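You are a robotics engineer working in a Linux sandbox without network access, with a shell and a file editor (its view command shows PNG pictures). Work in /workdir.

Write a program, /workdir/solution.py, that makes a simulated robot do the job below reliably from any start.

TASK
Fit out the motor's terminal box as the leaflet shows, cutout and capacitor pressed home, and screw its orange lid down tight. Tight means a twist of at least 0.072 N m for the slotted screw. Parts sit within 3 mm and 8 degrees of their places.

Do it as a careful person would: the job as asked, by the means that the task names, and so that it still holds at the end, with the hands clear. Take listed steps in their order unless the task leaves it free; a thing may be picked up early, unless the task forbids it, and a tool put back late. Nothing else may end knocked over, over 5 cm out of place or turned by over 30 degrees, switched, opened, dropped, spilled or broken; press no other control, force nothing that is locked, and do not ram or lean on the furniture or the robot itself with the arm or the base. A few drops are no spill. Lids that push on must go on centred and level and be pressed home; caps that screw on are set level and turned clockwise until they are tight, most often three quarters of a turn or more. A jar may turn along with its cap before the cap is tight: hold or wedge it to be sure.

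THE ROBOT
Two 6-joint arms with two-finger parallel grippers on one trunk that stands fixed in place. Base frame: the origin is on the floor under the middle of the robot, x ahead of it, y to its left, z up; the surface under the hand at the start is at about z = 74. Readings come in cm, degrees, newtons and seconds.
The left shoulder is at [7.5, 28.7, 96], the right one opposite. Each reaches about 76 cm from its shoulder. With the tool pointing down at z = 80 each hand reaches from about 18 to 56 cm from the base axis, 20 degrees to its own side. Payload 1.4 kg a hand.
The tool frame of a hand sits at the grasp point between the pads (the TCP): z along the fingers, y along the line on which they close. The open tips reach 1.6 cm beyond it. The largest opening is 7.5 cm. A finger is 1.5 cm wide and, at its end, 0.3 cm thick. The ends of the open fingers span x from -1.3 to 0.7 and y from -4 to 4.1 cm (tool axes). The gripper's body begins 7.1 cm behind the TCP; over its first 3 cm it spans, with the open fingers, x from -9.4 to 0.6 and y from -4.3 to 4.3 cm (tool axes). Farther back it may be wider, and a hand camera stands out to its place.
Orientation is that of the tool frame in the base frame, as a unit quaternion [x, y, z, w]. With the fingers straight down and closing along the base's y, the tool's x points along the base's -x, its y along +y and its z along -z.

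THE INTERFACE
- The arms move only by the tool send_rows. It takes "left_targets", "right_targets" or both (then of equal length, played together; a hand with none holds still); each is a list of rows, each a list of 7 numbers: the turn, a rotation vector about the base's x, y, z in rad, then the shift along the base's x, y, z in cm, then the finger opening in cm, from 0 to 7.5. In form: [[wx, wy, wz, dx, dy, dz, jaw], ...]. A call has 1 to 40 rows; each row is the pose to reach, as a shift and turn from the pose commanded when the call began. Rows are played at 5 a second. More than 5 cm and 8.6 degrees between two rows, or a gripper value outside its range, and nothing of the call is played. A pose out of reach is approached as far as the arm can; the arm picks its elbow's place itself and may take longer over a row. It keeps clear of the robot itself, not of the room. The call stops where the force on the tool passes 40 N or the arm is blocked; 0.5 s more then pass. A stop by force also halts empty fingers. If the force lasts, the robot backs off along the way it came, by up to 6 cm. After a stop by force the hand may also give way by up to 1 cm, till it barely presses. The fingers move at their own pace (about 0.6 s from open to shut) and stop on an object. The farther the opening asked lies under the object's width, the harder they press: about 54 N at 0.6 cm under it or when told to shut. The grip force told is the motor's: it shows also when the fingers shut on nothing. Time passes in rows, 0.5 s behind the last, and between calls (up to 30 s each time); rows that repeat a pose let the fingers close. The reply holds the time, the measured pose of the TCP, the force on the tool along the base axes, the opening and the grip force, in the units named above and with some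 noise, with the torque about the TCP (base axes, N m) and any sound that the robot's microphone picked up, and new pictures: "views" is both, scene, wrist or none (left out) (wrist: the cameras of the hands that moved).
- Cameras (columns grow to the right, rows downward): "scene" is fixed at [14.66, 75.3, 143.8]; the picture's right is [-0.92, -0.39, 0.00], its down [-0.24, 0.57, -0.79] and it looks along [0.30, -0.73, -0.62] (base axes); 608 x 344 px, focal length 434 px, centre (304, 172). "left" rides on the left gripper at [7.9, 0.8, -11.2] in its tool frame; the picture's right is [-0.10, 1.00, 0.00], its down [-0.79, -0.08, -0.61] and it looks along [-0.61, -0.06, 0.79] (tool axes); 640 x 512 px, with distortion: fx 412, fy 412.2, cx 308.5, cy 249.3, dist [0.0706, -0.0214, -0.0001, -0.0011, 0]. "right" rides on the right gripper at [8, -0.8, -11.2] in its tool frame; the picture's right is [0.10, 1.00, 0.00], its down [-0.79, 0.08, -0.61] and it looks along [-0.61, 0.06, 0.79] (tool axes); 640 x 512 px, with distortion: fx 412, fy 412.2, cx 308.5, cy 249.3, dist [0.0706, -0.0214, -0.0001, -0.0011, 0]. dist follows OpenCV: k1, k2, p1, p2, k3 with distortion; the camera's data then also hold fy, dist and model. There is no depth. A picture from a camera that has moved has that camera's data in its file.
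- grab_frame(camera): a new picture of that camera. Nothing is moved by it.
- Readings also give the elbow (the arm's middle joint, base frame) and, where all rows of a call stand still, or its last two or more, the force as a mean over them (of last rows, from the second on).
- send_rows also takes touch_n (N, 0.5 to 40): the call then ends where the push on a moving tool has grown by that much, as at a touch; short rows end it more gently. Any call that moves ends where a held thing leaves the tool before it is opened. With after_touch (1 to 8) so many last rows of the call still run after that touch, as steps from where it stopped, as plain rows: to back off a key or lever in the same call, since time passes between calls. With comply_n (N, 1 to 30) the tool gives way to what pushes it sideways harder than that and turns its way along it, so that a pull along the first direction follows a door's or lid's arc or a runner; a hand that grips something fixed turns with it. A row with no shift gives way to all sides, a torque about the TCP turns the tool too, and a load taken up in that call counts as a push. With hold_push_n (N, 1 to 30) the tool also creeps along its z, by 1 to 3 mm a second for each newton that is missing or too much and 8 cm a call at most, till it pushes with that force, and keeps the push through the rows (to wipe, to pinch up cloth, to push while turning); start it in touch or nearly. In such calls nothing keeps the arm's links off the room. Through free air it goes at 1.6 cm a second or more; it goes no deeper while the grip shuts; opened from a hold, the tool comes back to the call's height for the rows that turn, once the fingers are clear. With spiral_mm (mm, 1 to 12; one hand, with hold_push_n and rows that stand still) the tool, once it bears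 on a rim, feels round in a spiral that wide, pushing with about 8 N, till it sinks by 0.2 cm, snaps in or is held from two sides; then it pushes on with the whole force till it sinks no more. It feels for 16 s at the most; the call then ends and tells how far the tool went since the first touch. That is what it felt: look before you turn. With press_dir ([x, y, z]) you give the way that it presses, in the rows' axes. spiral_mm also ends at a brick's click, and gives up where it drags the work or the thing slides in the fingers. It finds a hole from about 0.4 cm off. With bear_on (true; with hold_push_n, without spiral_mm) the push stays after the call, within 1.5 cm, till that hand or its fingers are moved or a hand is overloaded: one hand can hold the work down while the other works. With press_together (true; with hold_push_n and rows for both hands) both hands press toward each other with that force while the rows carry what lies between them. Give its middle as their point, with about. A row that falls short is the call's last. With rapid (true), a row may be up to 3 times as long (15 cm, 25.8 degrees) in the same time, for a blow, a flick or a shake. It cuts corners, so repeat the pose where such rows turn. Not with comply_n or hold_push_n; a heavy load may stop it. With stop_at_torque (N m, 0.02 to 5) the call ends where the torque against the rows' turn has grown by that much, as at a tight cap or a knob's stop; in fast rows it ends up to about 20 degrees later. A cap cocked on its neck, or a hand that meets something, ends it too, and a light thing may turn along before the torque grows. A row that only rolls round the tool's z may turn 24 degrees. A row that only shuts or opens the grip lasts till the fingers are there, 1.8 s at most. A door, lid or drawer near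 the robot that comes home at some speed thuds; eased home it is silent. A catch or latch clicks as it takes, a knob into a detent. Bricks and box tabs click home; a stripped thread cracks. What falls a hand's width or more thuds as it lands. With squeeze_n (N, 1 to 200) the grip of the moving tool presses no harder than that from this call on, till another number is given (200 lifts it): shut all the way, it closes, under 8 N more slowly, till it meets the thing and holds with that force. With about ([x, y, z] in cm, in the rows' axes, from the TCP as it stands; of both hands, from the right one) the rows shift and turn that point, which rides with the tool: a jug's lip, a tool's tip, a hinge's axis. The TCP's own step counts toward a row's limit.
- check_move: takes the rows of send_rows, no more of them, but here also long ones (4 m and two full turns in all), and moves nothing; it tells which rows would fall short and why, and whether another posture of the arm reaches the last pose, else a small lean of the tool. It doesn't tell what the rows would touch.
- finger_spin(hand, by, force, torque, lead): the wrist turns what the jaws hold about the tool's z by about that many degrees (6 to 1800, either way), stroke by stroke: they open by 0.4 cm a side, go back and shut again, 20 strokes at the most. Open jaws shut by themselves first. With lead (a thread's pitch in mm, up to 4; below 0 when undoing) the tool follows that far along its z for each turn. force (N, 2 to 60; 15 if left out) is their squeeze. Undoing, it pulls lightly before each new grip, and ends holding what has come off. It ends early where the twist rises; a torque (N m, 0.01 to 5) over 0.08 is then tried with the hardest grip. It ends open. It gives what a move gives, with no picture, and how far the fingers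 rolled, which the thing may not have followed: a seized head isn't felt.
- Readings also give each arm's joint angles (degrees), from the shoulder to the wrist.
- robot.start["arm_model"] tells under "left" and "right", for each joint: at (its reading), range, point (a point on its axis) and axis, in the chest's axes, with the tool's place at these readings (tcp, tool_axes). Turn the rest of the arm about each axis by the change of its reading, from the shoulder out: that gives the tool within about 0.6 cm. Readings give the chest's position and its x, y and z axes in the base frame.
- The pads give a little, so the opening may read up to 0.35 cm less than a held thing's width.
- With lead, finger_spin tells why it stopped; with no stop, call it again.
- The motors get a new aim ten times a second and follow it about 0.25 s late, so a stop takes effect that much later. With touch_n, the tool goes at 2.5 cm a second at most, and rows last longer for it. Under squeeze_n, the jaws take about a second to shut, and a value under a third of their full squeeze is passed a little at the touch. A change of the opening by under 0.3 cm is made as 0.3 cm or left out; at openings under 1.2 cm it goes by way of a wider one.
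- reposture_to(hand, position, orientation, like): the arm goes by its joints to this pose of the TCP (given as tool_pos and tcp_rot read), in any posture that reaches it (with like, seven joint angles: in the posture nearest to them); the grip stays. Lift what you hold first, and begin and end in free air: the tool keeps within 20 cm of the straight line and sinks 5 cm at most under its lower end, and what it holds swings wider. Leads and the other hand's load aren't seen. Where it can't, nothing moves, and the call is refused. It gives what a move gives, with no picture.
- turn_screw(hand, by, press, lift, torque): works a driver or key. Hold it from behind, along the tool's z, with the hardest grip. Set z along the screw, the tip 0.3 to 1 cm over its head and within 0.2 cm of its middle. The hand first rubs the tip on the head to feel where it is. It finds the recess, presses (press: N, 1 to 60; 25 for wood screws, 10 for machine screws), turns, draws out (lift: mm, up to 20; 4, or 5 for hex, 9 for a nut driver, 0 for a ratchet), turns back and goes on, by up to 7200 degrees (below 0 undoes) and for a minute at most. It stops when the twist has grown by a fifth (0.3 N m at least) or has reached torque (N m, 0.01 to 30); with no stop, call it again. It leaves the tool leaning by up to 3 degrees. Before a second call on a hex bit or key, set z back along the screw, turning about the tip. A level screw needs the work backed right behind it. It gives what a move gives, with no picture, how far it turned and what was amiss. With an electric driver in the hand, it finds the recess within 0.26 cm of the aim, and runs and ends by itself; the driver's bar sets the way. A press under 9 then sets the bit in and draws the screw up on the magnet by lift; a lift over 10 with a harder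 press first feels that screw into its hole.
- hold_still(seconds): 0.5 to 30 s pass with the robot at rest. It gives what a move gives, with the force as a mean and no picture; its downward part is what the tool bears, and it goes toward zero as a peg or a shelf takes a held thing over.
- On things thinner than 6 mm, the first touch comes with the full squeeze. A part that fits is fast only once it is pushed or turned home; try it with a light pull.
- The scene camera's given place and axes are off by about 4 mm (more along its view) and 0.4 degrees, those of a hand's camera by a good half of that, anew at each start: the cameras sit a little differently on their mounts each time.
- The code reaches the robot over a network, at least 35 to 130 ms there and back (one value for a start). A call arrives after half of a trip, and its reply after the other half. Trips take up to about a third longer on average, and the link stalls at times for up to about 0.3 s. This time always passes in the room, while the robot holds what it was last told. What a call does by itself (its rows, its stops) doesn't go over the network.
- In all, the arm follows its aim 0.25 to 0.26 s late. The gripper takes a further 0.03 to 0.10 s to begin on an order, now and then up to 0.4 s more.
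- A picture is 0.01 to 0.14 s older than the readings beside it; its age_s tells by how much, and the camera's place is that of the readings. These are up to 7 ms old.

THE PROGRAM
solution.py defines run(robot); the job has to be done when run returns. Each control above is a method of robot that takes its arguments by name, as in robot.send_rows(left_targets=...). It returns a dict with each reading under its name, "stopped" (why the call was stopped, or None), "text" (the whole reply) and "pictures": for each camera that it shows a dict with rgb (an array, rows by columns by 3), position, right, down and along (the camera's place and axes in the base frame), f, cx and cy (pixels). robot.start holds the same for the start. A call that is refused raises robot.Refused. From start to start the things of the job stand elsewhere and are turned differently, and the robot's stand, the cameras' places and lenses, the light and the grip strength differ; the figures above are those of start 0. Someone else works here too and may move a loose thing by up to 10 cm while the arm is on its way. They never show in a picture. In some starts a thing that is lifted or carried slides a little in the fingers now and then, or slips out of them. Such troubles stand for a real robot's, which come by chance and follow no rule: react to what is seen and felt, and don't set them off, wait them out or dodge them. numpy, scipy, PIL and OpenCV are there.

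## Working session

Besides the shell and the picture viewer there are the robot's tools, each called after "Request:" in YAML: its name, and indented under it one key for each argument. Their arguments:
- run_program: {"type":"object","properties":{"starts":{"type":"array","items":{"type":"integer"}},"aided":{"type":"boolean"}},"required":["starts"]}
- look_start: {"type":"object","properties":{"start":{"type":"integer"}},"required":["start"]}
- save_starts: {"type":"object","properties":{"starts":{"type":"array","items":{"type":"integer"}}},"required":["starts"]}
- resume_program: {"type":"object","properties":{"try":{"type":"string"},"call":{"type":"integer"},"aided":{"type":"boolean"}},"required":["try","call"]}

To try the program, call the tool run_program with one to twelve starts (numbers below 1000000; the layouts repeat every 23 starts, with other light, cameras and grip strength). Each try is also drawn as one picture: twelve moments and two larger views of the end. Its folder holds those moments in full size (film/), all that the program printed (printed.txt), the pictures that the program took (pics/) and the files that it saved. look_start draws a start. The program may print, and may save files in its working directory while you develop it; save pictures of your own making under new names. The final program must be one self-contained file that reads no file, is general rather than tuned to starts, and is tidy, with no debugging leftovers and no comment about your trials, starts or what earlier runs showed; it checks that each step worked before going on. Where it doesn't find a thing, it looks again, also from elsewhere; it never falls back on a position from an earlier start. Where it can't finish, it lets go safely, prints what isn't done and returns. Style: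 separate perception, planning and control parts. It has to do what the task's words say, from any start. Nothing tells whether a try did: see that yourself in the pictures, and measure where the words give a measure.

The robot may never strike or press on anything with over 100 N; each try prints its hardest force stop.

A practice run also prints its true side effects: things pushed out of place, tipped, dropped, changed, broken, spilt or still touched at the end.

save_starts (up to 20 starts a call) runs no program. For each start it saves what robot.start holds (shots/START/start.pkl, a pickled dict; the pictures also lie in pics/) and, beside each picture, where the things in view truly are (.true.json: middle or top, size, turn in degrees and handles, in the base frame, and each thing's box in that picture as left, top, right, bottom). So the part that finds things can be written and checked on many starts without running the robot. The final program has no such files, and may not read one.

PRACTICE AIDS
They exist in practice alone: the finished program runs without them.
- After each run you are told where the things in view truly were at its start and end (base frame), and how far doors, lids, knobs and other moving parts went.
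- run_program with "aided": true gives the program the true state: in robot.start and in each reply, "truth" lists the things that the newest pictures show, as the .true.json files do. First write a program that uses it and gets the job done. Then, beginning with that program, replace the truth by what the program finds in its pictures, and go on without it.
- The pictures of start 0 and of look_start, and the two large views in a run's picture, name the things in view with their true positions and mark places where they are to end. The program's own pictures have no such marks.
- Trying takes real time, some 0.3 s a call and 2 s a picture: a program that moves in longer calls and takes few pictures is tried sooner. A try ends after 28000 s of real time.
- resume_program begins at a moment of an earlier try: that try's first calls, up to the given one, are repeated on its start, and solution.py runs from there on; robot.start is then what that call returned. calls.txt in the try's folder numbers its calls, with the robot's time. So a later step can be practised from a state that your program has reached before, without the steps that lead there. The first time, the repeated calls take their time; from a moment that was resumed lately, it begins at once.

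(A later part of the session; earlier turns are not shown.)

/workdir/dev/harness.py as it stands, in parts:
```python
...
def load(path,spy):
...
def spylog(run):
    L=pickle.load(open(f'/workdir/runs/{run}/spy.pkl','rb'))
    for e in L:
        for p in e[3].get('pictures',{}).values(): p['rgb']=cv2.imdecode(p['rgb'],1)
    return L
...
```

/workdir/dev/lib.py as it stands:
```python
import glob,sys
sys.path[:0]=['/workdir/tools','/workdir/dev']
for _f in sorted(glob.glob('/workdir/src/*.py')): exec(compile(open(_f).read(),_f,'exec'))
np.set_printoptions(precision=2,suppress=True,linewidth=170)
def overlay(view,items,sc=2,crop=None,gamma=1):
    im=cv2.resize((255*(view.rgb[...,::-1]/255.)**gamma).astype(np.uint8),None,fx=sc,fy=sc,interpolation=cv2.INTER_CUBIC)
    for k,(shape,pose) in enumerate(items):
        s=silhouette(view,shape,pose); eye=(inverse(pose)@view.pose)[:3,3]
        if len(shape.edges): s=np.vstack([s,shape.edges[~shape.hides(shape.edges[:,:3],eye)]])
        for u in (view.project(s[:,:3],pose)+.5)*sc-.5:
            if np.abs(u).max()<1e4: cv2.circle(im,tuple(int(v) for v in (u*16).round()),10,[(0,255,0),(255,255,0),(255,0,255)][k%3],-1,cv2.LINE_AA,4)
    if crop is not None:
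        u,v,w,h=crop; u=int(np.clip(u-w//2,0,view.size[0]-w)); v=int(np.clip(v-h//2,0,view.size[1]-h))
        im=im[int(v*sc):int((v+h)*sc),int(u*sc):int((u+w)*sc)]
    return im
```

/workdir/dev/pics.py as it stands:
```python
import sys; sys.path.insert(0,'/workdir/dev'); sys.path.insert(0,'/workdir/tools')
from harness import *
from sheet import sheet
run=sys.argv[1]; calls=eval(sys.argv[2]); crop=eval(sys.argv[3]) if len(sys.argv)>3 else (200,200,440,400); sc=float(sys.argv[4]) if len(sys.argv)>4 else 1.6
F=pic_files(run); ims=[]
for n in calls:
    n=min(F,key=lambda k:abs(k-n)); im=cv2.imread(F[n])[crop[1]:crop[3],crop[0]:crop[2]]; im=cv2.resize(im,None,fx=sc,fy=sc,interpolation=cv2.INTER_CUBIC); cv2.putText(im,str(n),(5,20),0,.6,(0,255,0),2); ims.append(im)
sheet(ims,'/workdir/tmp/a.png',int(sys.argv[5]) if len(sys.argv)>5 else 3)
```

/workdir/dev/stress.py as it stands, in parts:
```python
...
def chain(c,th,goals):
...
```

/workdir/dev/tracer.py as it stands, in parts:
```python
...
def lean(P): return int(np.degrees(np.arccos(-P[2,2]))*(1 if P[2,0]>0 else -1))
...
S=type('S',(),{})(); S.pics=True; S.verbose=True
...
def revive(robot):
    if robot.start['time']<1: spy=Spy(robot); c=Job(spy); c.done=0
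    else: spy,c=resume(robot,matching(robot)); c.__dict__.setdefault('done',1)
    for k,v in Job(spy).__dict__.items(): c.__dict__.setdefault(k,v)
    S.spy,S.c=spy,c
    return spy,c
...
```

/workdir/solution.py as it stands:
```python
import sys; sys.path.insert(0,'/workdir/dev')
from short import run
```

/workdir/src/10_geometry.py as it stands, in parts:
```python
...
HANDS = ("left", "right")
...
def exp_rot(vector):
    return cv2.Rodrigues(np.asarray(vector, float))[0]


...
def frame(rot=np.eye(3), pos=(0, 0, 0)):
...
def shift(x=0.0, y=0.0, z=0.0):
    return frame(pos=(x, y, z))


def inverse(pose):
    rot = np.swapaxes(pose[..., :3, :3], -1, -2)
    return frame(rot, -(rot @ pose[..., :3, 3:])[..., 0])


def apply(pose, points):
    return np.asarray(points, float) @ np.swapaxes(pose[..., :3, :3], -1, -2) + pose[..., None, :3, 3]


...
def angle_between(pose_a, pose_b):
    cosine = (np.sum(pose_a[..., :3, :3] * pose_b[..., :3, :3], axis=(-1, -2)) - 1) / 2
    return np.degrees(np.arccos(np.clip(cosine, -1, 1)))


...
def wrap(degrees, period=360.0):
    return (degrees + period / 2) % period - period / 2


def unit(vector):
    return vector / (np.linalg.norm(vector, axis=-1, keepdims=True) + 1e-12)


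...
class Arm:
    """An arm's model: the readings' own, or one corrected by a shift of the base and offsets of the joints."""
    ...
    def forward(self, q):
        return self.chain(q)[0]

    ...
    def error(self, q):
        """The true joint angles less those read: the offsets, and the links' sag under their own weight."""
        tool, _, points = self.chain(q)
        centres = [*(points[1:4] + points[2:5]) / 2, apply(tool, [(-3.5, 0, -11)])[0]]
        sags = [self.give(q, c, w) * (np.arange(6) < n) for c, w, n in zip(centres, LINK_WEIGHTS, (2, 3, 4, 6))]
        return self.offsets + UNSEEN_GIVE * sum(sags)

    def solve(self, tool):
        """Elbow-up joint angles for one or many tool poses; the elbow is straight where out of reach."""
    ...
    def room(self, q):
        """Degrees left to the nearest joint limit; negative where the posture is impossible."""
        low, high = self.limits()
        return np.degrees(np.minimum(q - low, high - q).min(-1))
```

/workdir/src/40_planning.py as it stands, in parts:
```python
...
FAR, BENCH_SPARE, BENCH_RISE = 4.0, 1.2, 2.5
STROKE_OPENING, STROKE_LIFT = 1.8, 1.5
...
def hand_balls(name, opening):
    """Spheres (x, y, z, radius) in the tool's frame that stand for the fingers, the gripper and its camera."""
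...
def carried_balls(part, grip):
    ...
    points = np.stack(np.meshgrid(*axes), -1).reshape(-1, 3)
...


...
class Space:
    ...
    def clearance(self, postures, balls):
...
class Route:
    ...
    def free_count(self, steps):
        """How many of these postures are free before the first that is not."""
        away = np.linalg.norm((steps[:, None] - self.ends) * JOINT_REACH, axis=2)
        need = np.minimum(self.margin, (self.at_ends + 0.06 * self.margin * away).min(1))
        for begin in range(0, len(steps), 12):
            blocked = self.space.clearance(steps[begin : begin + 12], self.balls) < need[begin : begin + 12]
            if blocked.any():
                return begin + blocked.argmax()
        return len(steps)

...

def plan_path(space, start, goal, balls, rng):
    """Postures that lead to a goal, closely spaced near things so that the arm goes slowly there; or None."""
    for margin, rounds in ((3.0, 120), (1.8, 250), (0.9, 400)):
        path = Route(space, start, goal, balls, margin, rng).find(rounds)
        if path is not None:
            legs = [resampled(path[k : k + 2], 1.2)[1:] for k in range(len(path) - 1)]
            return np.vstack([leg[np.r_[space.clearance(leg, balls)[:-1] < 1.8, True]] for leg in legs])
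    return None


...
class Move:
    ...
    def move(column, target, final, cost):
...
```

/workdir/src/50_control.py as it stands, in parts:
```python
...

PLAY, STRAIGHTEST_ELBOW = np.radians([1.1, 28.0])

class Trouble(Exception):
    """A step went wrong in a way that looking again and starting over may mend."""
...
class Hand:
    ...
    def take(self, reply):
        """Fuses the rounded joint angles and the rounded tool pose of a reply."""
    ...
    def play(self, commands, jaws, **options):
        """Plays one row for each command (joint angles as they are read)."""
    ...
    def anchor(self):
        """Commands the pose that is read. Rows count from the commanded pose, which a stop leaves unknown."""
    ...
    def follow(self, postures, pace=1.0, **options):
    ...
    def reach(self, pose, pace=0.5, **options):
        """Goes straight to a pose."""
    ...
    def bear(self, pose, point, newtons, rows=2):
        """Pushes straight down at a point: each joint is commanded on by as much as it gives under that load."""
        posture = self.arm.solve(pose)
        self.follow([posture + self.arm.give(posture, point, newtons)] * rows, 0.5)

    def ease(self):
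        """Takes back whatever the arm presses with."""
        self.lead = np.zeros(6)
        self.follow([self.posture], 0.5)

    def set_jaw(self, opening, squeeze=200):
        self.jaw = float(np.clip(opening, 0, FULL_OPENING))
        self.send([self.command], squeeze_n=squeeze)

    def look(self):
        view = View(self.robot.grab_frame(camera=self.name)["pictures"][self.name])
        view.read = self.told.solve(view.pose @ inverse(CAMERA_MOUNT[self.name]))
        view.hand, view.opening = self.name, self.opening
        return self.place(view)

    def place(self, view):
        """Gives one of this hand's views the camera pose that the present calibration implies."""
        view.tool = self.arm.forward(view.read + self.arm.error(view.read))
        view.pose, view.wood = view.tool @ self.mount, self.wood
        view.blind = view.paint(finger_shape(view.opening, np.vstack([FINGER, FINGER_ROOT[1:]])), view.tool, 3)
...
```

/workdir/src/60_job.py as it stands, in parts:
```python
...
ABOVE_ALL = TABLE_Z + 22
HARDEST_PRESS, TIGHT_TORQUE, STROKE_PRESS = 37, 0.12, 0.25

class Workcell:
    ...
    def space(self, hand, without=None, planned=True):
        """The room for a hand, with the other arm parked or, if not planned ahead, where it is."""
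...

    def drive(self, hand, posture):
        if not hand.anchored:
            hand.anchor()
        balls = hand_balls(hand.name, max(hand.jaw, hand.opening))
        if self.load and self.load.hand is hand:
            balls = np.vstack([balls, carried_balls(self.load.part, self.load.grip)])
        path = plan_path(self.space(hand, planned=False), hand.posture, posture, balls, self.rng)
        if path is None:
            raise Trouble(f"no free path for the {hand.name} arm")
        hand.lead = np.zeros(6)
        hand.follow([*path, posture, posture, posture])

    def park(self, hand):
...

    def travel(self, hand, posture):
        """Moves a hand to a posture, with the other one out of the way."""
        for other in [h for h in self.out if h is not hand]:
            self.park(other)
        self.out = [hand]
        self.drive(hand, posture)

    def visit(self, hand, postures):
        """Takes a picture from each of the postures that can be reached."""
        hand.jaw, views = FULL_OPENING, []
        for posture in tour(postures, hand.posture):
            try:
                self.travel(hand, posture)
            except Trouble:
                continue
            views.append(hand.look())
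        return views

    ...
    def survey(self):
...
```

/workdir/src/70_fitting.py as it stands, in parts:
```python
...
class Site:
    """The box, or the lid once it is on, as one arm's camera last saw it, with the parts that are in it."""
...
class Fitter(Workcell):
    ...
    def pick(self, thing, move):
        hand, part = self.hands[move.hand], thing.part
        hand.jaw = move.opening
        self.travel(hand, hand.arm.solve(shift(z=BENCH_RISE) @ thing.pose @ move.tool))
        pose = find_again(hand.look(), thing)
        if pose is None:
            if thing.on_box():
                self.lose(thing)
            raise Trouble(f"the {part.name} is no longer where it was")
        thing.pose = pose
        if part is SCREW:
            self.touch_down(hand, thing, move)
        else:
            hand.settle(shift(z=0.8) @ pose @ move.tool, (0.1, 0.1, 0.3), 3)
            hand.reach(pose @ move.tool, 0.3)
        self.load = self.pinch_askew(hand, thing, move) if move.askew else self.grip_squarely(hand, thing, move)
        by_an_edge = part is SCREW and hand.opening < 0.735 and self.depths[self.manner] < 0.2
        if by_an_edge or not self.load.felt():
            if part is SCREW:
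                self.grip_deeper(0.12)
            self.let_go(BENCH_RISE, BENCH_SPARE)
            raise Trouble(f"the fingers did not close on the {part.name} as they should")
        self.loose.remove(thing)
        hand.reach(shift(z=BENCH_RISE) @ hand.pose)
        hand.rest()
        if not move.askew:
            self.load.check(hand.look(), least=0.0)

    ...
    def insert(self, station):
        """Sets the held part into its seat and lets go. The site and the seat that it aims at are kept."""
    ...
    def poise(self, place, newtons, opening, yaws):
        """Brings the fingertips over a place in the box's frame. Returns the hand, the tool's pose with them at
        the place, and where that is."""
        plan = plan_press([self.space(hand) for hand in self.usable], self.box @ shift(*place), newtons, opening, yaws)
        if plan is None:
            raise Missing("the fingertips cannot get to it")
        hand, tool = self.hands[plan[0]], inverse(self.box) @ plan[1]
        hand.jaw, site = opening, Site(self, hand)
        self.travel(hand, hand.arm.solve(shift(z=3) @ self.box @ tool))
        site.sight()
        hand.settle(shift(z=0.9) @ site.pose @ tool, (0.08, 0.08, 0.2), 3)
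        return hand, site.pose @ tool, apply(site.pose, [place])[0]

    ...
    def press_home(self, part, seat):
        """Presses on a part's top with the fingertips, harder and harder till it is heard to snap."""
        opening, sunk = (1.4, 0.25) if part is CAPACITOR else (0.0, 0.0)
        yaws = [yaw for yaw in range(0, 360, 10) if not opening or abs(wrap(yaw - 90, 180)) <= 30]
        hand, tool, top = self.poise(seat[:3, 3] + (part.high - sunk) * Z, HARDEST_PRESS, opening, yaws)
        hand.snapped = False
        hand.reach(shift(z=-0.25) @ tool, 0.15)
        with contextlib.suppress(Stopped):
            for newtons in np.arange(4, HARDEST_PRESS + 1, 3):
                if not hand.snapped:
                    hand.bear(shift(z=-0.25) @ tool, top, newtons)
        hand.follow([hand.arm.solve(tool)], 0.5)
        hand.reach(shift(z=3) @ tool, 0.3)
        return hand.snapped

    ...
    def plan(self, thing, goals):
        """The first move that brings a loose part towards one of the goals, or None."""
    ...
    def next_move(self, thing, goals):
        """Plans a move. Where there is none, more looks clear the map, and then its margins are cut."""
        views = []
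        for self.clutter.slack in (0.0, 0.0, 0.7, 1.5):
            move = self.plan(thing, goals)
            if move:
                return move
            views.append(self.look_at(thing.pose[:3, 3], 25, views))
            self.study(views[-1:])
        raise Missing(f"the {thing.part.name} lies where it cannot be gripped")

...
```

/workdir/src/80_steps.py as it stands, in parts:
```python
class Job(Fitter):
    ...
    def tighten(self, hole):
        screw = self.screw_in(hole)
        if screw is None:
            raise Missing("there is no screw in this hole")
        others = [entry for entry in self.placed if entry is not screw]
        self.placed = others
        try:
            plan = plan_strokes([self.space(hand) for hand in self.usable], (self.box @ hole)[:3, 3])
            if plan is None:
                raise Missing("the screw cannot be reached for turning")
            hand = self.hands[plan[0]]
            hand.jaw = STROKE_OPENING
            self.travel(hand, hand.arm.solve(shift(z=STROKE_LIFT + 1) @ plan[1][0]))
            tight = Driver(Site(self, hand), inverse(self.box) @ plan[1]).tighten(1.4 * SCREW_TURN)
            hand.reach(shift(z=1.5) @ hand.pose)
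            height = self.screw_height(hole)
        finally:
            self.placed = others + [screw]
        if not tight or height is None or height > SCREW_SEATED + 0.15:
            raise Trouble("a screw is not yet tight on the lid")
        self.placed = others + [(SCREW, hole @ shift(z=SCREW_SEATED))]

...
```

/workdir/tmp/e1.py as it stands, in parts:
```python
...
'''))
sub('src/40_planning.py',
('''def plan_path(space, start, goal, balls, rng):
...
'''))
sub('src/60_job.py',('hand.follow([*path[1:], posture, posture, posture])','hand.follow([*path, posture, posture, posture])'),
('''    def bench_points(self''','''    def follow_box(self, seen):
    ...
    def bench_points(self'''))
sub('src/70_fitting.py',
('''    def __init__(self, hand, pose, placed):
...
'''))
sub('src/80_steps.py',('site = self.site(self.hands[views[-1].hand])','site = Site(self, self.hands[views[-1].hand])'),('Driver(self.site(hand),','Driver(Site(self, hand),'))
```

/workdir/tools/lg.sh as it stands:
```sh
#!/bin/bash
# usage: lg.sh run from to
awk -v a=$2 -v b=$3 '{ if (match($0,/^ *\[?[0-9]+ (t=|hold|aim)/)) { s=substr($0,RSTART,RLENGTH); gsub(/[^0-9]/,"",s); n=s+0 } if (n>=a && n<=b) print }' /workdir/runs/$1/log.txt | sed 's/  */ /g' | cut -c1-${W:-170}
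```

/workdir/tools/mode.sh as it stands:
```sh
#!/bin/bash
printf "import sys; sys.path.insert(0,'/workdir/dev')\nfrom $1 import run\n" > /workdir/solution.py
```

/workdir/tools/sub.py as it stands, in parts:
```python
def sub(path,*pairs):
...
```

```bash
cd /workdir && grep -h "blocked" runs/0[5-7]*/log.txt runs/0[2-5]*/printed.txt 2>/dev/null | grep -o "blocked ([^)]*)" | sort | uniq -c; W=200 tools/lg.sh 070_start80 380 397; cd dev; python spyshow.py 070_start80 386 397 right | cut -c1-200; python pics.py 070_start80 "[386,388,393,395,397]" "(0,0,640,512)" 0.66 3; cat spyshow.py
```

```text
      3 blocked (forearm on something outside)
     20 blocked (hand on something outside)
 380 aim [ 0.01 -0.02 0.15] off [-0.08 -0.03 1.17] site 0.96 part 0.93 [0.04 1.41] (4.2, -5.4, 0.4, 0, 46.0)
 382 aim [ 0.01 -0.02 0.15] off [-0.1 -0.03 1.17] site 0.98 part 0.96 [0.04 1.41] (4.2, -5.4, 0.4, 0, 46.0)
 384 aim [ 0.03 -0.02 0.13] off [0.05 0.09 1.62] site 0.94 part 0.94 [0.05 1.42] (-4.2, -5.3, 1.3, 3, 64.0)
 386 aim [ 0.02 -0.09 0.15] off [ 0.01 -0.1 0.88] site 0.99 part 0.93 [0.04 1.41] (4.3, -5.4, 0.4, 0, 46.0)
 388 aim [ 0.02 -0.09 0.15] off [ 0.03 -0.06 0.69] site 0.99 part 0.97 [0.04 1.41] (4.3, -5.4, 0.4, 0, 46.0)
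[393 t=771] seated [ 1.03 -0.15 -0.31 0.04 -0.02 -0.07] [(-4.2, -5.4, 0.4, 0, 67.0)]
CHECKPOINT s7 call 393 t=771.0
[393 t=771] ===== set screw 3
 [394 t=777.2] heard: thud, thud
[397 t=782] LOST screw [ 53.95 -32.49] ([51.7, -30.9, 74.3], 80, 169.0)
387 send_r 765.6 4 [35.69, -30.32, 90.22] [-24  29 102  72  59  56] [0.9, -0.7, 2.6] 0.76 
389 send_r 767.8 1 [35.69, -30.31, 90.27] [-24  29 102  72  59  56] [1.9, -0.7, -1.6] 0.76 
390 send_r 768.8 1 [35.7, -30.31, 90.26] [-24  29 102  72  59  56] [0.7, -0.5, -0.4] 1.55 
391 send_r 770.0 3 [35.75, -30.25, 92.42] [-24  27 100  76  59  56] [2.5, -1.7, -1.6] 1.55 
392 send_r 771.0 2 [35.76, -30.29, 92.42] [-24  27 100  76  59  56] [0.3, -0.2, 0.1] 1.55 
394 send_r 777.2 17 [49.73, -38.64, 88.1] [-29  43  82  56  53  83] [-1.1, -0.5, 0.2] 7.49 heard: thud, thud
396 send_r 782.5 15 [50.28, -24.99, 98.6] [  3  24  76  68  94 109] [1.1, 0.0, 0.2] 7.49 
import sys; sys.path.insert(0,'/workdir/dev')
from harness import *
L=spylog(sys.argv[1]); a,b=map(int,sys.argv[2:4]); h=sys.argv[4]
for n,k,kw,r,_ in L:
    if a<=n<=b and k!='grab_frame':
        rows=kw.get(h+'_targets'); 
        print(n,k[:6],r['time'],len(rows) if rows else '',r[h+'_tool_pos'],np.round(r[h+'_joint angles']).astype(int)[[0,1,3,4,5,6]],r[h+'_force'],r[h+'_opening'],note(r)[:90])
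```

View /workdir/tmp/a.png

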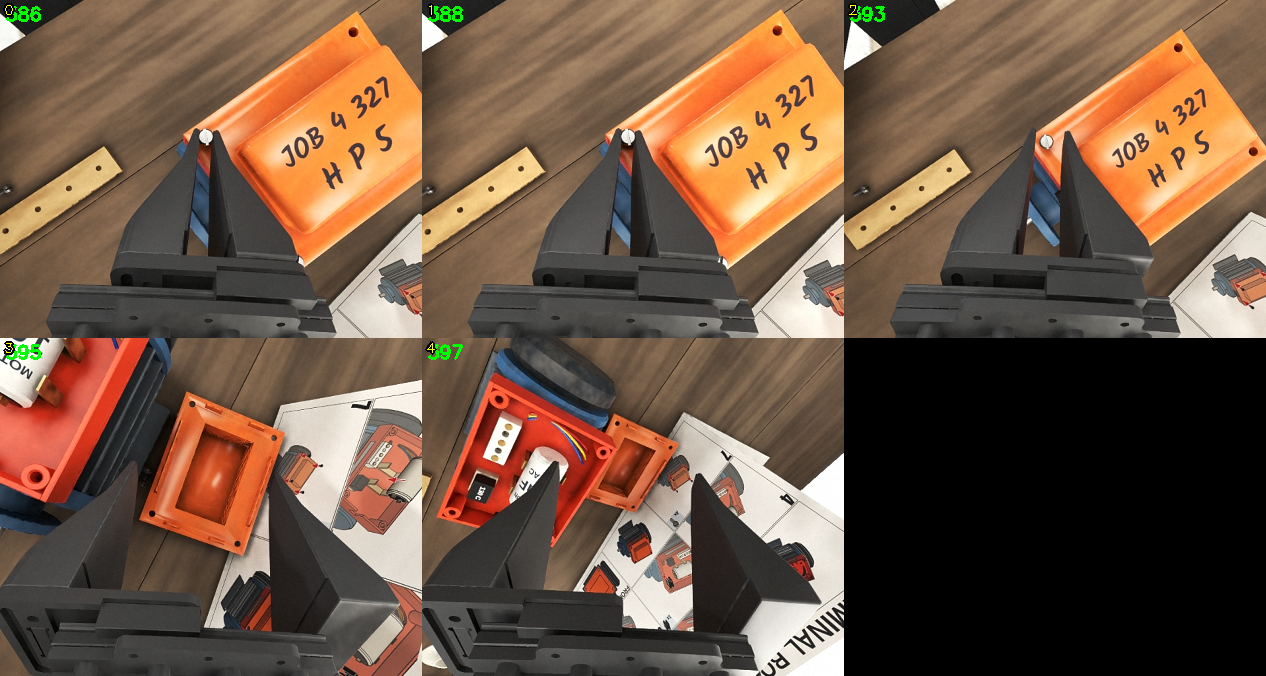

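```bash
cd /workdir/dev && cat > t16.py <<'E'
from harness import *
c=load('/workdir/runs/070_start80/s7.ck',None); h=c.hands['right']
L=spylog('070_start80'); e=[e for e in L if e[0]==394][0]; rows=np.array(e[2]['right_targets'])
o=h.told.forward(h.command)
T=np.array([frame(exp_rot(r[:3])@o[:3,:3],o[:3,3]+r[3:6]) for r in rows]); Q=h.told.solve(T); Q=np.array([q+h.arm.error(q) for q in Q]); Q=np.vstack([h.posture,Q])
sp=c.space(h,planned=False)
for op in (1.55,7.5): print(op,sp.clearance(Q,hand_balls('right',op)))
print(apply(inverse(c.box),h.arm.forward(Q)[:,:3,3]))
E
python t16.py; cat > t17.py <<'E'
from harness import *
import glob
for run in ['070_start88','070_start74','070_start87','070_start82','070_start75','070_start71','070_start83','067_start65']:
    L=spylog(run); c=load(f'/workdir/runs/{run}/survey.ck',None)
    cmd={}; out=[]
    for n,k,kw,r,_ in L:
        for name,h in c.hands.items():
            if k=='reposture_to' and kw['hand']==name: cmd[name]=frame(Rotation.from_quat(kw['orientation']).as_matrix(),kw['position'])
            if name+'_targets' in kw:
                if name not in cmd: cmd[name]=None
    txt=open(f'/workdir/runs/{run}/log.txt').read()
    print(run,[l.split()[1] for l in txt.split('\n') if 'bear' in l and l.split()[1]!='3' and int(l.split()[1])>18])
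E
python t17.py; grep -n "def give" -A14 ../src/10_geometry.py
```

```text
1.55 [0.55 0.18 0.13 0.28 0.49 0.73 0.98 1.79 2.36 3.01 3.46 4.   4.   4.   3.83 3.83 3.83 3.83]
7.5 [-0.16  0.    0.2   0.43  0.74  1.68  2.16  1.76  1.57  1.44  1.63  2.26  2.71  3.08  2.77  2.77  2.77  2.77]
[[-3.51 -6.11  4.44]
 [-2.5  -5.88  4.54]
 [-1.49 -5.67  4.66]
 [-0.48 -5.48  4.82]
 [ 0.55 -5.31  5.01]
 [ 1.57 -5.17  5.23]
 [ 2.6  -5.04  5.48]
 [ 5.32 -4.85  5.61]
 [ 6.11 -4.74  5.59]
 [ 6.89 -4.63  5.57]
 [ 7.68 -4.54  5.56]
 [ 9.55 -3.79  5.26]
 [10.97 -3.14  4.03]
 [12.21 -2.56  2.59]
 [12.14 -2.34 -0.05]
 [12.14 -2.34 -0.05]
 [12.14 -2.34 -0.05]
 [12.14 -2.34 -0.05]]
070_start88 ['19', '22', '25', '19', '19', '19', '19']
070_start74 ['19']
070_start87 ['19']
070_start82 []
070_start75 ['19', '22']
070_start71 ['19', '22', '25', '28']
070_start83 ['19', '19']
067_start65 ['19', '19']
157:    def give(self, q, point, newtons):
158-        """How far the joints give when a point of the tool pushes down with this force."""
159-        _, axes, points = self.chain(q)
160-        return -newtons * np.cross(axes, point - points)[..., 2] / 100 / JOINT_STIFFNESS
161-
162-    def error(self, q):
163-        """The true joint angles less those read: the offsets, and the links' sag under their own weight."""
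164-        tool, _, points = self.chain(q)
165-        centres = [*(points[1:4] + points[2:5]) / 2, apply(tool, [(-3.5, 0, -11)])[0]]
166-        sags = [self.give(q, c, w) * (np.arange(6) < n) for c, w, n in zip(centres, LINK_WEIGHTS, (2, 3, 4, 6))]
167-        return self.offsets + UNSEEN_GIVE * sum(sags)
168-
169-    def solve(self, tool):
170-        """Elbow-up joint angles for one or many tool poses; the elbow is straight where out of reach."""
171-        rot = tool[..., :3, :3]
```

```bash
cd /workdir/dev && cat > t17.py <<'E'
from harness import *
import glob
rowsout=[]
for p in sorted(glob.glob('/workdir/runs/06[5-7]*/spy.pkl')+glob.glob('/workdir/runs/070*/spy.pkl')):
    run=p.split('/')[-2]; L=pickle.load(open(p,'rb')); cmd={}
    if not L or L[0][0]!=1: continue
    A={n:Arm(n) for n in HANDS}
    first=next(e for e in L if e[1]=='send_rows')
    for n,k,kw,r,_ in L:
        for name in HANDS:
            if name+'_tool_pos' not in r: continue
            M=frame(Rotation.from_quat(r[name+'_tcp_rot']).as_matrix(),r[name+'_tool_pos'])
            if k=='reposture_to' and kw['hand']==name: cmd[name]=frame(Rotation.from_quat(kw['orientation']).as_matrix(),kw['position'])
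            if name+'_targets' in kw:
                if name not in cmd: cmd[name]=None
                rows=np.array(kw[name+'_targets']); o=cmd[name]
                if o is None:
                    cmd[name]=A[name].forward(PARKED[name]) if np.abs(A[name].solve(M)-PARKED[name]).max()<.1 else None
                    continue
                T=frame(exp_rot(rows[-1,:3])@o[:3,:3],o[:3,3]+rows[-1,3:6]); cmd[name]=T
                bl='blocked' in (r['stopped'] or '')
                if bl: M=prev
                if not r['stopped'] or bl: rowsout.append((np.linalg.norm((T-M)[:3,3]),angle_between(T,M),np.degrees(np.abs(A[name].solve(T)-A[name].solve(M))),bl,run,n,r[name+'_force'][2] if not bl else pf,len(rows)))
                prev=M; pf=r[name+'_force'][2]
R=[r for r in rowsout if r[7]<5]
for r in sorted([r for r in R if not r[3]],key=lambda r:-r[0])[:14]: print(f'{r[0]:.2f} {r[1]:.1f}',*r[2:])
print()
for r in sorted([r for r in R if not r[3]],key=lambda r:-r[1])[:6]: print(f'{r[0]:.2f} {r[1]:.1f}',*r[2:])
print()
for r in [r for r in rowsout if r[3]]: print(f'{r[0]:.2f} {r[1]:.1f}',*r[2:])
E
python t17.py; grep -n JOINT_STIFF ../src/10_geometry.py | head -2
```

```text
14.12 26.0 [ 0.04  9.72  5.43 10.73  2.18  0.1 ] False 070_start88 150 23.9 2
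13.80 25.7 [ 0.25  9.66  4.78 10.97  3.73  0.1 ] False 066_start61 191 24.6 2
13.71 25.3 [ 0.1   9.37  4.95 10.82  3.34  0.15] False 067_start56 211 23.2 2
13.56 25.5 [ 0.25  9.63  4.17 11.5   3.35  0.  ] False 066_start56 187 23.2 2
13.47 24.7 [ 0.22 10.4   5.33  8.73  3.43  0.07] False 070_start100 221 25.6 2
13.44 24.7 [0.02 8.37 6.26 9.94 2.71 0.02] False 067_start61 215 21.8 2
12.71 23.0 [ 0.27  7.97  4.14 10.64  4.35  0.35] False 067_start65 180 18.5 3
12.67 23.1 [0.1  8.77 4.63 9.59 2.01 0.01] False 070_start88 149 21.3 2
12.56 23.1 [ 0.1   7.59  4.17 10.91  4.59  0.03] False 070_start88 240 19.5 3
12.55 22.7 [ 0.01  7.24  4.87 10.23  4.58  0.21] False 070_start88 216 19.1 3
12.54 23.0 [ 0.3   7.83  3.88 10.87  5.08  0.32] False 070_start88 191 17.9 3
12.49 22.3 [0.22 9.25 5.71 7.07 3.1  0.12] False 070_start100 220 24.4 2
12.48 22.9 [ 0.1   7.24  4.48 10.82  4.51  0.27] False 070_start88 267 18.8 3
12.27 22.5 [0.22 8.44 4.41 9.4  3.34 0.13] False 066_start61 190 20.9 2

14.12 26.0 [ 0.04  9.72  5.43 10.73  2.18  0.1 ] False 070_start88 150 23.9 2
13.80 25.7 [ 0.25  9.66  4.78 10.97  3.73  0.1 ] False 066_start61 191 24.6 2
13.56 25.5 [ 0.25  9.63  4.17 11.5   3.35  0.  ] False 066_start56 187 23.2 2
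13.71 25.3 [ 0.1   9.37  4.95 10.82  3.34  0.15] False 067_start56 211 23.2 2
13.44 24.7 [0.02 8.37 6.26 9.94 2.71 0.02] False 067_start61 215 21.8 2
13.47 24.7 [ 0.22 10.4   5.33  8.73  3.43  0.07] False 070_start100 221 25.6 2

14.44 26.8 [ 0.3   9.03  4.63 12.63  5.8   0.31] True 070_start88 192 17.9 3
14.45 26.5 [ 0.01  8.42  5.64 12.    5.32  0.22] True 070_start88 217 19.1 3
14.47 26.9 [ 0.1   8.77  4.94 12.68  5.33  0.04] True 070_start88 241 19.5 3
14.38 26.7 [ 0.1   8.42  5.24 12.59  5.24  0.27] True 070_start88 268 18.8 3
123:JOINT_STIFFNESS = np.array([80.0, 80.0, 80.0, 10.0, 10.0, 10.0])
160:        return -newtons * np.cross(axes, point - points)[..., 2] / 100 / JOINT_STIFFNESS
```

```bash
cd /workdir && grep CHECKPOINT runs/070_start88/log.txt runs/070_start77/log.txt runs/070_start100/log.txt; cat > dev/exp30.py <<'E'
from tracer import *
S.verbose=False
def run(robot):
    spy,c=revive(robot)
    part,seat=c.placed[-1]
    for tilt,hold in ((0,True),(12,False),(20,False)):
        yaws=[yaw for yaw in range(0,360,10) if abs(wrap(yaw-90,180))<=30]
        hand,tool,top=c.poise(seat[:3,3]+(part.high-.25)*Z,37,1.4,yaws)
        hand.snapped=False
        hand.reach(shift(z=-.25)@tool,.15)
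        q=hand.arm.solve(shift(z=-.25)@tool); _,axes,pts=hand.arm.chain(q)
        out=unit((top-pts[3])*(1,1,0)); print('lean',lean(tool),'lever',(top-pts[3]),(top-pts[4]))
        d=-Z*np.cos(np.radians(tilt))+out*np.sin(np.radians(tilt))
        try:
            for n in np.arange(4,17 if hold else 38,3 if hold else 2):
                give=n*np.cross(axes,top-pts)@d/100/JOINT_STIFFNESS
                hand.follow([q+give]*2,.5)
                T=hand.told.forward(hand.command); M=hand.told.forward(hand.read)
                if n>15: print(tilt,n,np.degrees(hand.command-hand.read),f'{np.linalg.norm((T-M)[:3,3]):.1f} {angle_between(T,M):.1f}',hand.force,(hand.pose-tool)[:3,3],hand.snapped)
            if hold:
                for n in (18,21,24,27):
                    r=spy.send_rows(**{hand.name+'_targets':[[0,0,0,0,0,0,hand.jaw]]*8},hold_push_n=n,press_dir=[0,0,-1]); hand.take(r)
                    print('hold',n,hand.force,(hand.pose-tool)[:3,3],r['stopped'])
                    if r['stopped']: break
                hand.anchor()
        except Stopped as e: print('stopped',n,e)
        hand.follow([hand.arm.solve(tool)],.5); hand.reach(shift(z=3)@tool,.3)
E
tools/mode.sh exp30
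```

```text
runs/070_start88/log.txt:CHECKPOINT survey call 67 t=142.0
runs/070_start88/log.txt:CHECKPOINT s1 call 94 t=204.3
runs/070_start88/log.txt:CHECKPOINT s2 call 152 t=297.4
runs/070_start77/log.txt:CHECKPOINT survey call 63 t=133.7
runs/070_start77/log.txt:CHECKPOINT s1 call 93 t=202.0
runs/070_start77/log.txt:CHECKPOINT s2 call 130 t=266.8
runs/070_start77/log.txt:CHECKPOINT s3 call 199 t=382.4
runs/070_start100/log.txt:CHECKPOINT survey call 64 t=135.4
runs/070_start100/log.txt:CHECKPOINT s1 call 91 t=193.6
runs/070_start100/log.txt:CHECKPOINT s2 call 147 t=291.4
runs/070_start100/log.txt:CHECKPOINT s3 call 223 t=416.5
```

```bash
cd /workdir && sed -i 's/    part,seat=c.placed\[-1\]/    part=CAPACITOR; p=builtins.print; builtins.print=lambda *a,**k:None; seat,_,_=c.install(part,part.seats); builtins.print=p/; 1a import builtins' dev/exp30.py && sed -i 's/^S.verbose=False/S.verbose=False; S.pics=False/' dev/exp30.py; head -8 dev/exp30.py
```

```text
from tracer import *
import builtins
S.verbose=False; S.pics=False
def run(robot):
    spy,c=revive(robot)
    part=CAPACITOR; p=builtins.print; builtins.print=lambda *a,**k:None; seat,_,_=c.install(part,part.seats); builtins.print=p
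    for tilt,hold in ((0,True),(12,False),(20,False)):
        yaws=[yaw for yaw in range(0,360,10) if abs(wrap(yaw-90,180))<=30]
```

Request:
resume_program:
  try: "070_start88"
  call: 152
  aided: true

```text
start 88: the program ran to its end; ended at 406 s after 89 calls; force stops 0; side effects: none; picture: runs/071_start88/film.png
truly, at the start (base frame, cm): terminal block middle [35.1, 8.3, 74.7], turned -117.0 degrees; cable grommet middle [44.3, -4.2, 74.9], turned 113.0 degrees; hooded box lid middle [65.3, -17.5, 75.7], turned 114.0 degrees; thermal cutout middle [46.1, 40.3, 74.9], turned -82.0 degrees; run capacitor middle [52.9, 31.8, 75.5], turned 31.0 degrees; slotted screw middle [39.8, -4.4, 74.3], turned 109.0 degrees; slotted screw middle [38.4, -9.7, 74.3], turned -114.0 degrees; slotted screw middle [44.1, 13.1, 74.3], turned 154.0 degrees; blue wound pole middle [45.1, -40.0, 76.8], turned 0.0 degrees; open pump motor middle [55.5, 4.1, 81.3], turned -90.0 degrees; blue wound pole middle [52.1, -40.0, 76.8], turned 0.0 degrees; yellow wound pole middle [45.1, -47.0, 76.8], turned 0.0 degrees; cross screwdriver middle [62.7, -40.5, 84.8], turned -107.0 degrees
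truly, at the end (base frame, cm): terminal block middle [52.5, 7.2, 87.1], turned -90.0 degrees; cable grommet middle [44.3, -4.2, 74.9], turned 113.0 degrees; hooded box lid middle [65.3, -17.5, 75.7], turned 114.0 degrees; thermal cutout middle [52.5, 2.3, 87.5], turned -90.0 degrees; run capacitor middle [56.3, 5.0, 88.2], turned -90.0 degrees; slotted screw middle [50.4, -28.2, 74.3], turned -160.0 degrees; open pump motor middle [55.5, 4.1, 81.3], turned -90.0 degrees; flat screwdriver middle [65.0, 28.2, 85.3], turned -86.0 degrees; leaflet middle [82.6, 15.2, 87.3], turned -80.0 degrees; yellow wound pole middle [45.1, -47.0, 76.8], turned 0.0 degrees; red wound pole middle [45.1, -54.0, 76.8], turned 0.0 degrees; blue wound pole middle [45.1, -40.0, 76.8], turned 0.0 degrees; yellow wound pole middle [52.1, -47.0, 76.8], turned 0.0 degrees; red wound pole middle [52.1, -54.0, 76.8], turned 0.0 degrees; blue wound pole middle [52.1, -40.0, 76.8], turned 0.0 degrees
lean -40 lever [  7.74  -8.29 -23.  ] [  3.95  -6.89 -16.79]
0 16 [ 0.08  6.65  3.31  9.47  3.87 -0.24] 10.9 19.7 [-0.6  1.2 17.3] [-0.2   0.1  -0.44] False
hold 18 [-1.2 -0.2 18. ] [-0.19  0.1  -0.48] None
hold 21 [-0.8  1.3 20.1] [-0.21  0.08 -0.56] None
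hold 24 [-3.9  2.4 21.8] [-0.2  0.  -0.6] None
  [194 t=360.2] heard: snap
hold 27 [-4.8  4.3 24.8] [-0.25 -0.02 -0.99] None
lean -40 lever [  7.71  -8.31 -23.01] [  3.92  -6.89 -16.8 ]
12 16 [-0.54  6.1   3.15  5.54  2.4  -0.37] 9.2 14.8 [-2.   2.3 15.1] [ 0.05  0.03 -0.24] False
12 18 [-0.59  6.61  4.03  5.63  2.79 -0.35] 10.3 16.4 [-3.9  3.5 16.9] [-0.01  0.03 -0.29] False
12 20 [-0.72  7.42  4.25  6.38  3.33 -0.34] 11.3 18.2 [-3.1  2.7 18.9] [-0.05  0.07 -0.34] False
12 22 [-0.74  8.16  4.54  7.04  3.55 -0.38] 12.3 19.9 [-2.1  3.2 21.4] [-0.11  0.08 -0.44] False
12 24 [-0.8   8.76  4.95  7.37  3.91 -0.41] 13.1 21.3 [-1.9  4.3 22.2] [-0.25  0.13 -0.64] False
12 26 [-0.85  8.81  6.29  7.13  4.24 -0.42] 13.9 22.4 [-4.4  4.1 23.5] [-0.29  0.13 -0.92] False
12 28 [-0.93  9.38  6.31  8.07  4.61 -0.45] 14.7 24.0 [-3.1  3.9 25.5] [-0.36  0.17 -1.27] False
  [216 t=382.0] stopped in row 2 (left hand): the arm was blocked (hand on something outside); the commanded pose is now the measured one
stopped 30 stopped in row 2 (left hand): the arm was blocked (hand on something outside); the commanded pose is now the measured one
lean -40 lever [  7.71  -8.3  -23.01] [  3.92  -6.9  -16.79]
20 16 [-0.76  5.48  3.28  2.01  2.22 -0.2 ] 7.9 10.9 [-5.1  4.  14.9] [-0.07 -0.1  -0.26] False
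20 18 [-0.85  6.54  2.83  3.01  2.45 -0.24] 8.8 12.5 [-3.9  4.8 18.1] [-0.1  -0.09 -0.3 ] False
20 20 [-1.05  7.1   3.32  3.24  2.91 -0.27] 9.7 13.8 [-7.1  5.4 18.7] [-0.07 -0.06 -0.37] False
20 22 [-1.17  7.76  3.71  3.53  3.27 -0.31] 10.6 15.2 [-4.2  5.9 19.9] [-0.08 -0.07 -0.39] False
20 24 [-1.29  8.09  4.8   3.15  3.54 -0.37] 11.5 16.2 [-5.2  6.2 20.9] [-0.08 -0.06 -0.43] False
20 26 [-1.36  9.1   4.39  4.05  3.76 -0.5 ] 12.4 17.7 [-5.3  6.8 24. ] [-0.15 -0.07 -0.52] False
20 28 [-1.42  9.24  4.92  3.94  4.02 -0.47] 12.8 18.4 [-5.2  6.8 25.7] [-0.3  -0.06 -1.01] False
20 30 [-1.47  9.6   5.6   3.91  4.07 -0.5 ] 13.5 19.3 [-6.1  6.3 27. ] [-0.33 -0.03 -1.23] False
  [238 t=403.4] stopped in row 2 (left hand): the arm was blocked (hand on something outside); the commanded pose is now the measured one
stopped 32 stopped in row 2 (left hand): the arm was blocked (hand on something outside); the commanded pose is now the measured one
```

```bash
cd /workdir && python - <<'E'
import re,glob
out=[]
for p in sorted(glob.glob('runs/06[4-7]*/log.txt')+glob.glob('runs/070*/log.txt')):
    L=open(p).read().split('\n'); step=''
    for i,l in enumerate(L):
        if '=====' in l: step=l.split()[-1]
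        if 'heard: snap' in l and step=='capacitor':
            b=[x for x in L[max(i-1,0):i+2] if 'bear' in x]
            if b: out.append((int(b[-1].split()[1]),round(float(b[-1].split()[-1].strip(']')))))
print(sorted(out))
E
python - <<'E'
import sys; sys.path.insert(0,'/workdir/tools')
from sub import sub
import os; os.chdir('/workdir')
sub('src/50_control.py',
("PLAY, STRAIGHTEST_ELBOW = np.radians([1.1, 28.0])","PLAY, STRAIGHTEST_ELBOW, MOST_GIVE = np.radians([1.1, 28.0, 10.0])"),
('''        """Pushes straight down at a point: each joint is commanded on by as much as it gives under that load."""
        posture = self.arm.solve(pose)
        self.follow([posture + self.arm.give(posture, point, newtons)] * rows, 0.5)
''','''        """Pushes straight down at a point: each joint is commanded on by as much as it gives under that load.
        Returns False if it has to push less hard, as the robot would take the arm for blocked."""
        posture = self.arm.solve(pose)
        give = self.arm.give(posture, point, newtons)
        excess = max(np.abs(give).max() / MOST_GIVE, 1.0)
        self.follow([posture + give / excess] * rows, 0.5)
        return excess == 1.0

    def press(self, pose, point):
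        """Pushes down harder and harder till something snaps: as far as it can by the joints' give, and from there
        on by letting the robot creep."""
        bearing, self.snapped = True, False
        for newtons in (*range(4, HARDEST_PRESS, 3), *[HARDEST_PRESS] * 5):
            if self.snapped:
                break
            if bearing:
                bearing = self.bear(pose, point, newtons) and newtons < 24
            else:
                self.play([self.command] * 8, [self.jaw] * 8, hold_push_n=newtons, press_dir=[0, 0, -1])
                self.anchored = False
        if not self.anchored:
            self.anchor()
'''),
("PLAY, STRAIGHTEST_ELBOW, MOST_GIVE = np.radians([1.1, 28.0, 10.0])","PLAY, STRAIGHTEST_ELBOW, MOST_GIVE = np.radians([1.1, 28.0, 10.0])\nHARDEST_PRESS = 30"))
sub('src/60_job.py',
("HARDEST_PRESS, TIGHT_TORQUE, STROKE_PRESS = 37, 0.12, 0.25","TIGHT_TORQUE, STROKE_PRESS = 0.12, 0.25"),
('''    def drive(self, hand, posture):
        if not hand.anchored:
            hand.anchor()
        balls = hand_balls(hand.name, max(hand.jaw, hand.opening))
        if self.load and self.load.hand is hand:
            balls = np.vstack([balls, carried_balls(self.load.part, self.load.grip)])
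        path = plan_path(self.space(hand, planned=False), hand.posture, posture, balls, self.rng)
        if path is None:
            raise Trouble(f"no free path for the {hand.name} arm")
        hand.lead = np.zeros(6)
        hand.follow([*path, posture, posture, posture])
''','''    def drive(self, hand, posture, jaw=None):
        """Moves straight away from what is near, sets the jaws, and goes on to come straight down to a posture."""
        if not hand.anchored:
            hand.anchor()
        jaw, space = hand.jaw if jaw is None else jaw, self.space(hand, planned=False)
        carried = [carried_balls(self.load.part, self.load.grip)] if self.load and self.load.hand is hand else []
        now, then = (np.vstack([hand_balls(hand.name, opening), *carried]) for opening in (hand.opening, max(jaw, 0) or hand.opening))
        both = np.vstack([now, then])
        out, back = way_out(space, hand.posture, now, both), way_out(space, posture, then, then)
        path = plan_path(space, out[-1], back[-1], both, self.rng)
        if path is None:
            raise Trouble(f"no free path for the {hand.name} arm")
        hand.lead = np.zeros(6)
        if len(out) > 1:
            hand.follow([*out[1:], out[-1]])
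        hand.jaw = jaw
        hand.follow([*path, *back[::-1], posture, posture])
'''),
('''    def travel(self, hand, posture):''','''    def travel(self, hand, posture, jaw=None):'''),
('''        self.drive(hand, posture)

    def visit''','''        self.drive(hand, posture, jaw)

    def visit'''),
('''        hand.jaw, views = FULL_OPENING, []
''','''        views = []
'''),
('''                self.travel(hand, posture)
''','''                self.travel(hand, posture, FULL_OPENING)
'''))
sub('src/40_planning.py',
('''def plan_path(space, start, goal, balls, rng):''','''def way_out(space, posture, balls, later):
    """Postures on a straight way up or back from one that is close to things, to where the later spheres have room."""
    tool, best = space.arm.forward(posture), (space.clearance(posture, later)[0] + 0.1, posture[None])
    for way in (Z, unit(Z - tool[:3, 2]), -tool[:3, 2]) * bool(best[0] < 2.3):
        line = np.vstack([posture, space.arm.solve(frame(pos=np.outer(np.arange(1, 6), way)) @ tool)])
        smooth = (np.abs(np.diff(line, axis=0)).max(1) < 0.25) & (space.arm.room(line[1:]) > 2)
        for last in 1 + np.flatnonzero(np.cumprod(smooth & (np.diff(space.clearance(line, balls)) > -0.1))):
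            best = max(best, (min(space.clearance(line[last], later)[0], 2.5) - 0.03 * last, line[: last + 1]), key=first)
    return best[1]


def plan_path(space, start, goal, balls, rng):'''),
("self.at_ends + 0.06 * self.margin * away","self.at_ends + 0.06 * self.margin * away"))
sub('src/70_fitting.py',
('''        hand.jaw = move.opening
        self.travel(hand, hand.arm.solve(shift(z=BENCH_RISE) @ thing.pose @ move.tool))
''','''        self.travel(hand, hand.arm.solve(shift(z=BENCH_RISE) @ thing.pose @ move.tool), move.opening)
'''),
('''        hand.jaw, site = opening, Site(self, hand)
        self.travel(hand, hand.arm.solve(shift(z=3) @ self.box @ tool))
''','''        site = Site(self, hand)
        self.travel(hand, hand.arm.solve(shift(z=3) @ self.box @ tool), opening)
'''),
('''        hand.snapped = False
        hand.reach(shift(z=-0.25) @ tool, 0.15)
        with contextlib.suppress(Stopped):
            for newtons in np.arange(4, HARDEST_PRESS + 1, 3):
                if not hand.snapped:
                    hand.bear(shift(z=-0.25) @ tool, top, newtons)
''','''        hand.reach(shift(z=-0.25) @ tool, 0.15)
        with contextlib.suppress(Stopped):
            hand.press(shift(z=-0.25) @ tool, top)
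'''))
sub('src/80_steps.py',
('''            hand.jaw = STROKE_OPENING
            self.travel(hand, hand.arm.solve(shift(z=STROKE_LIFT + 1) @ plan[1][0]))
''','''            self.travel(hand, hand.arm.solve(shift(z=STROKE_LIFT + 1) @ plan[1][0]), STROKE_OPENING)
'''))
E
grep -n "\.jaw\b" src/*.py | grep -v 50_control; sed -n 120,192p src/10_geometry.py
```

```text
src/60_job.py:39:        jaw, space = hand.jaw if jaw is None else jaw, self.space(hand, planned=False)
src/60_job.py:50:        hand.jaw = jaw
src/70_fitting.py:364:        hand.jaw = (move.opening + move.width) / 2
src/70_fitting.py:490:                if not self.load and hand.jaw < hand.opening - 0.3:
src/70_fitting.py:492:                if hand.opening < hand.jaw - 0.5 and hand.opening < 1.5:
WRIST_TO_TCP = np.array([4.4, 0.0, 16.62])
JOINT_LOW = np.radians([-145.0, -80.0, 24.0, -88.0, -88.0, -118.0])
JOINT_HIGH = np.radians([145.0, 118.0, 175.0, 88.0, 88.0, 118.0])
JOINT_STIFFNESS = np.array([80.0, 80.0, 80.0, 10.0, 10.0, 10.0])
LINK_WEIGHTS, UNSEEN_GIVE = (14.0, 10.0, 8.5, 8.0), 0.065


class Arm:
    """An arm's model: the readings' own, or one corrected by a shift of the base and offsets of the joints."""

    def __init__(self, name, base_shift=np.zeros(3), offsets=np.zeros(6)):
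        self.name, self.base, self.offsets = name, ARM_BASE[name] + base_shift, offsets

    def chain(self, q):
        """The tool's pose, the joints' axes and a point on each, for one or many postures."""
        q = np.asarray(q, float)
        base = axis_turn(2, q[..., 0])
        shoulder = self.base + base[..., :, 0] * SHOULDER_OUT
        elbow = shoulder + (base @ axis_turn(1, q[..., 1]))[..., :, 2] * UPPER_ARM
        pitch_joint = elbow + base @ axis_turn(1, q[..., 1] + q[..., 2]) @ FOREARM
        pitched = base @ axis_turn(1, q[..., 1] + q[..., 2] + q[..., 3] - np.pi)
        wrist = pitch_joint - pitched[..., :, 2] * WRIST_LINK
        yawed = pitched @ axis_turn(0, q[..., 4])
        rot = yawed @ axis_turn(2, q[..., 5]) @ DOWN
        side = base[..., :, 1]
        axes = np.stack([base[..., :, 2], side, side, side, pitched[..., :, 0], yawed[..., :, 2]], -2)
        points = np.stack([self.base + 0 * wrist, shoulder, elbow, pitch_joint, wrist, wrist], -2)
        return frame(rot, wrist + rot @ WRIST_TO_TCP), axes, points

    def forward(self, q):
        return self.chain(q)[0]

    def jacobian(self, q):
        """Rows: the tool's turn (rad), then the TCP's shift (cm), for each joint."""
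        tool, axes, points = self.chain(q)
        return np.vstack([axes.T, np.cross(axes, tool[:3, 3] - points).T])

    def give(self, q, point, newtons):
        """How far the joints give when a point of the tool pushes down with this force."""
        _, axes, points = self.chain(q)
        return -newtons * np.cross(axes, point - points)[..., 2] / 100 / JOINT_STIFFNESS

    def error(self, q):
        """The true joint angles less those read: the offsets, and the links' sag under their own weight."""
        tool, _, points = self.chain(q)
        centres = [*(points[1:4] + points[2:5]) / 2, apply(tool, [(-3.5, 0, -11)])[0]]
        sags = [self.give(q, c, w) * (np.arange(6) < n) for c, w, n in zip(centres, LINK_WEIGHTS, (2, 3, 4, 6))]
        return self.offsets + UNSEEN_GIVE * sum(sags)

    def solve(self, tool):
        """Elbow-up joint angles for one or many tool poses; the elbow is straight where out of reach."""
        rot = tool[..., :3, :3]
        wrist = tool[..., :3, 3] - rot @ WRIST_TO_TCP - self.base
        turn = np.arctan2(wrist[..., 1], wrist[..., 0])
        local = axis_turn(2, -turn) @ rot @ DOWN
        pitch = np.arctan2(local[..., 0, 2], local[..., 2, 2])
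        out = np.hypot(wrist[..., 0], wrist[..., 1]) - SHOULDER_OUT + WRIST_LINK * np.sin(pitch)
        up = wrist[..., 2] + WRIST_LINK * np.cos(pitch)
        fore = np.linalg.norm(FOREARM)
        bend = np.arccos(np.clip((out**2 + up**2 - UPPER_ARM**2 - fore**2) / (2 * UPPER_ARM * fore), -1, 1))
        shoulder = np.arctan2(out, up) - np.arctan2(fore * np.sin(bend), UPPER_ARM + fore * np.cos(bend))
        elbow = bend + np.arctan2(-FOREARM[0], FOREARM[2])
        yaw = -np.arcsin(np.clip(local[..., 1, 2], -1, 1))
        roll = np.arctan2(local[..., 1, 0], local[..., 1, 1])
        return np.stack([turn, shoulder, elbow, pitch + np.pi - shoulder - elbow, yaw, roll], -1)

    def limits(self):
        return JOINT_LOW + np.maximum(self.offsets, 0), JOINT_HIGH + np.minimum(self.offsets, 0)

    def room(self, q):
        """Degrees left to the nearest joint limit; negative where the posture is impossible."""
        low, high = self.limits()
        return np.degrees(np.minimum(q - low, high - q).min(-1))Traceback (most recent call last):
  File "<stdin>", line 9, in <module>
ValueError: could not convert string to float: ''
```

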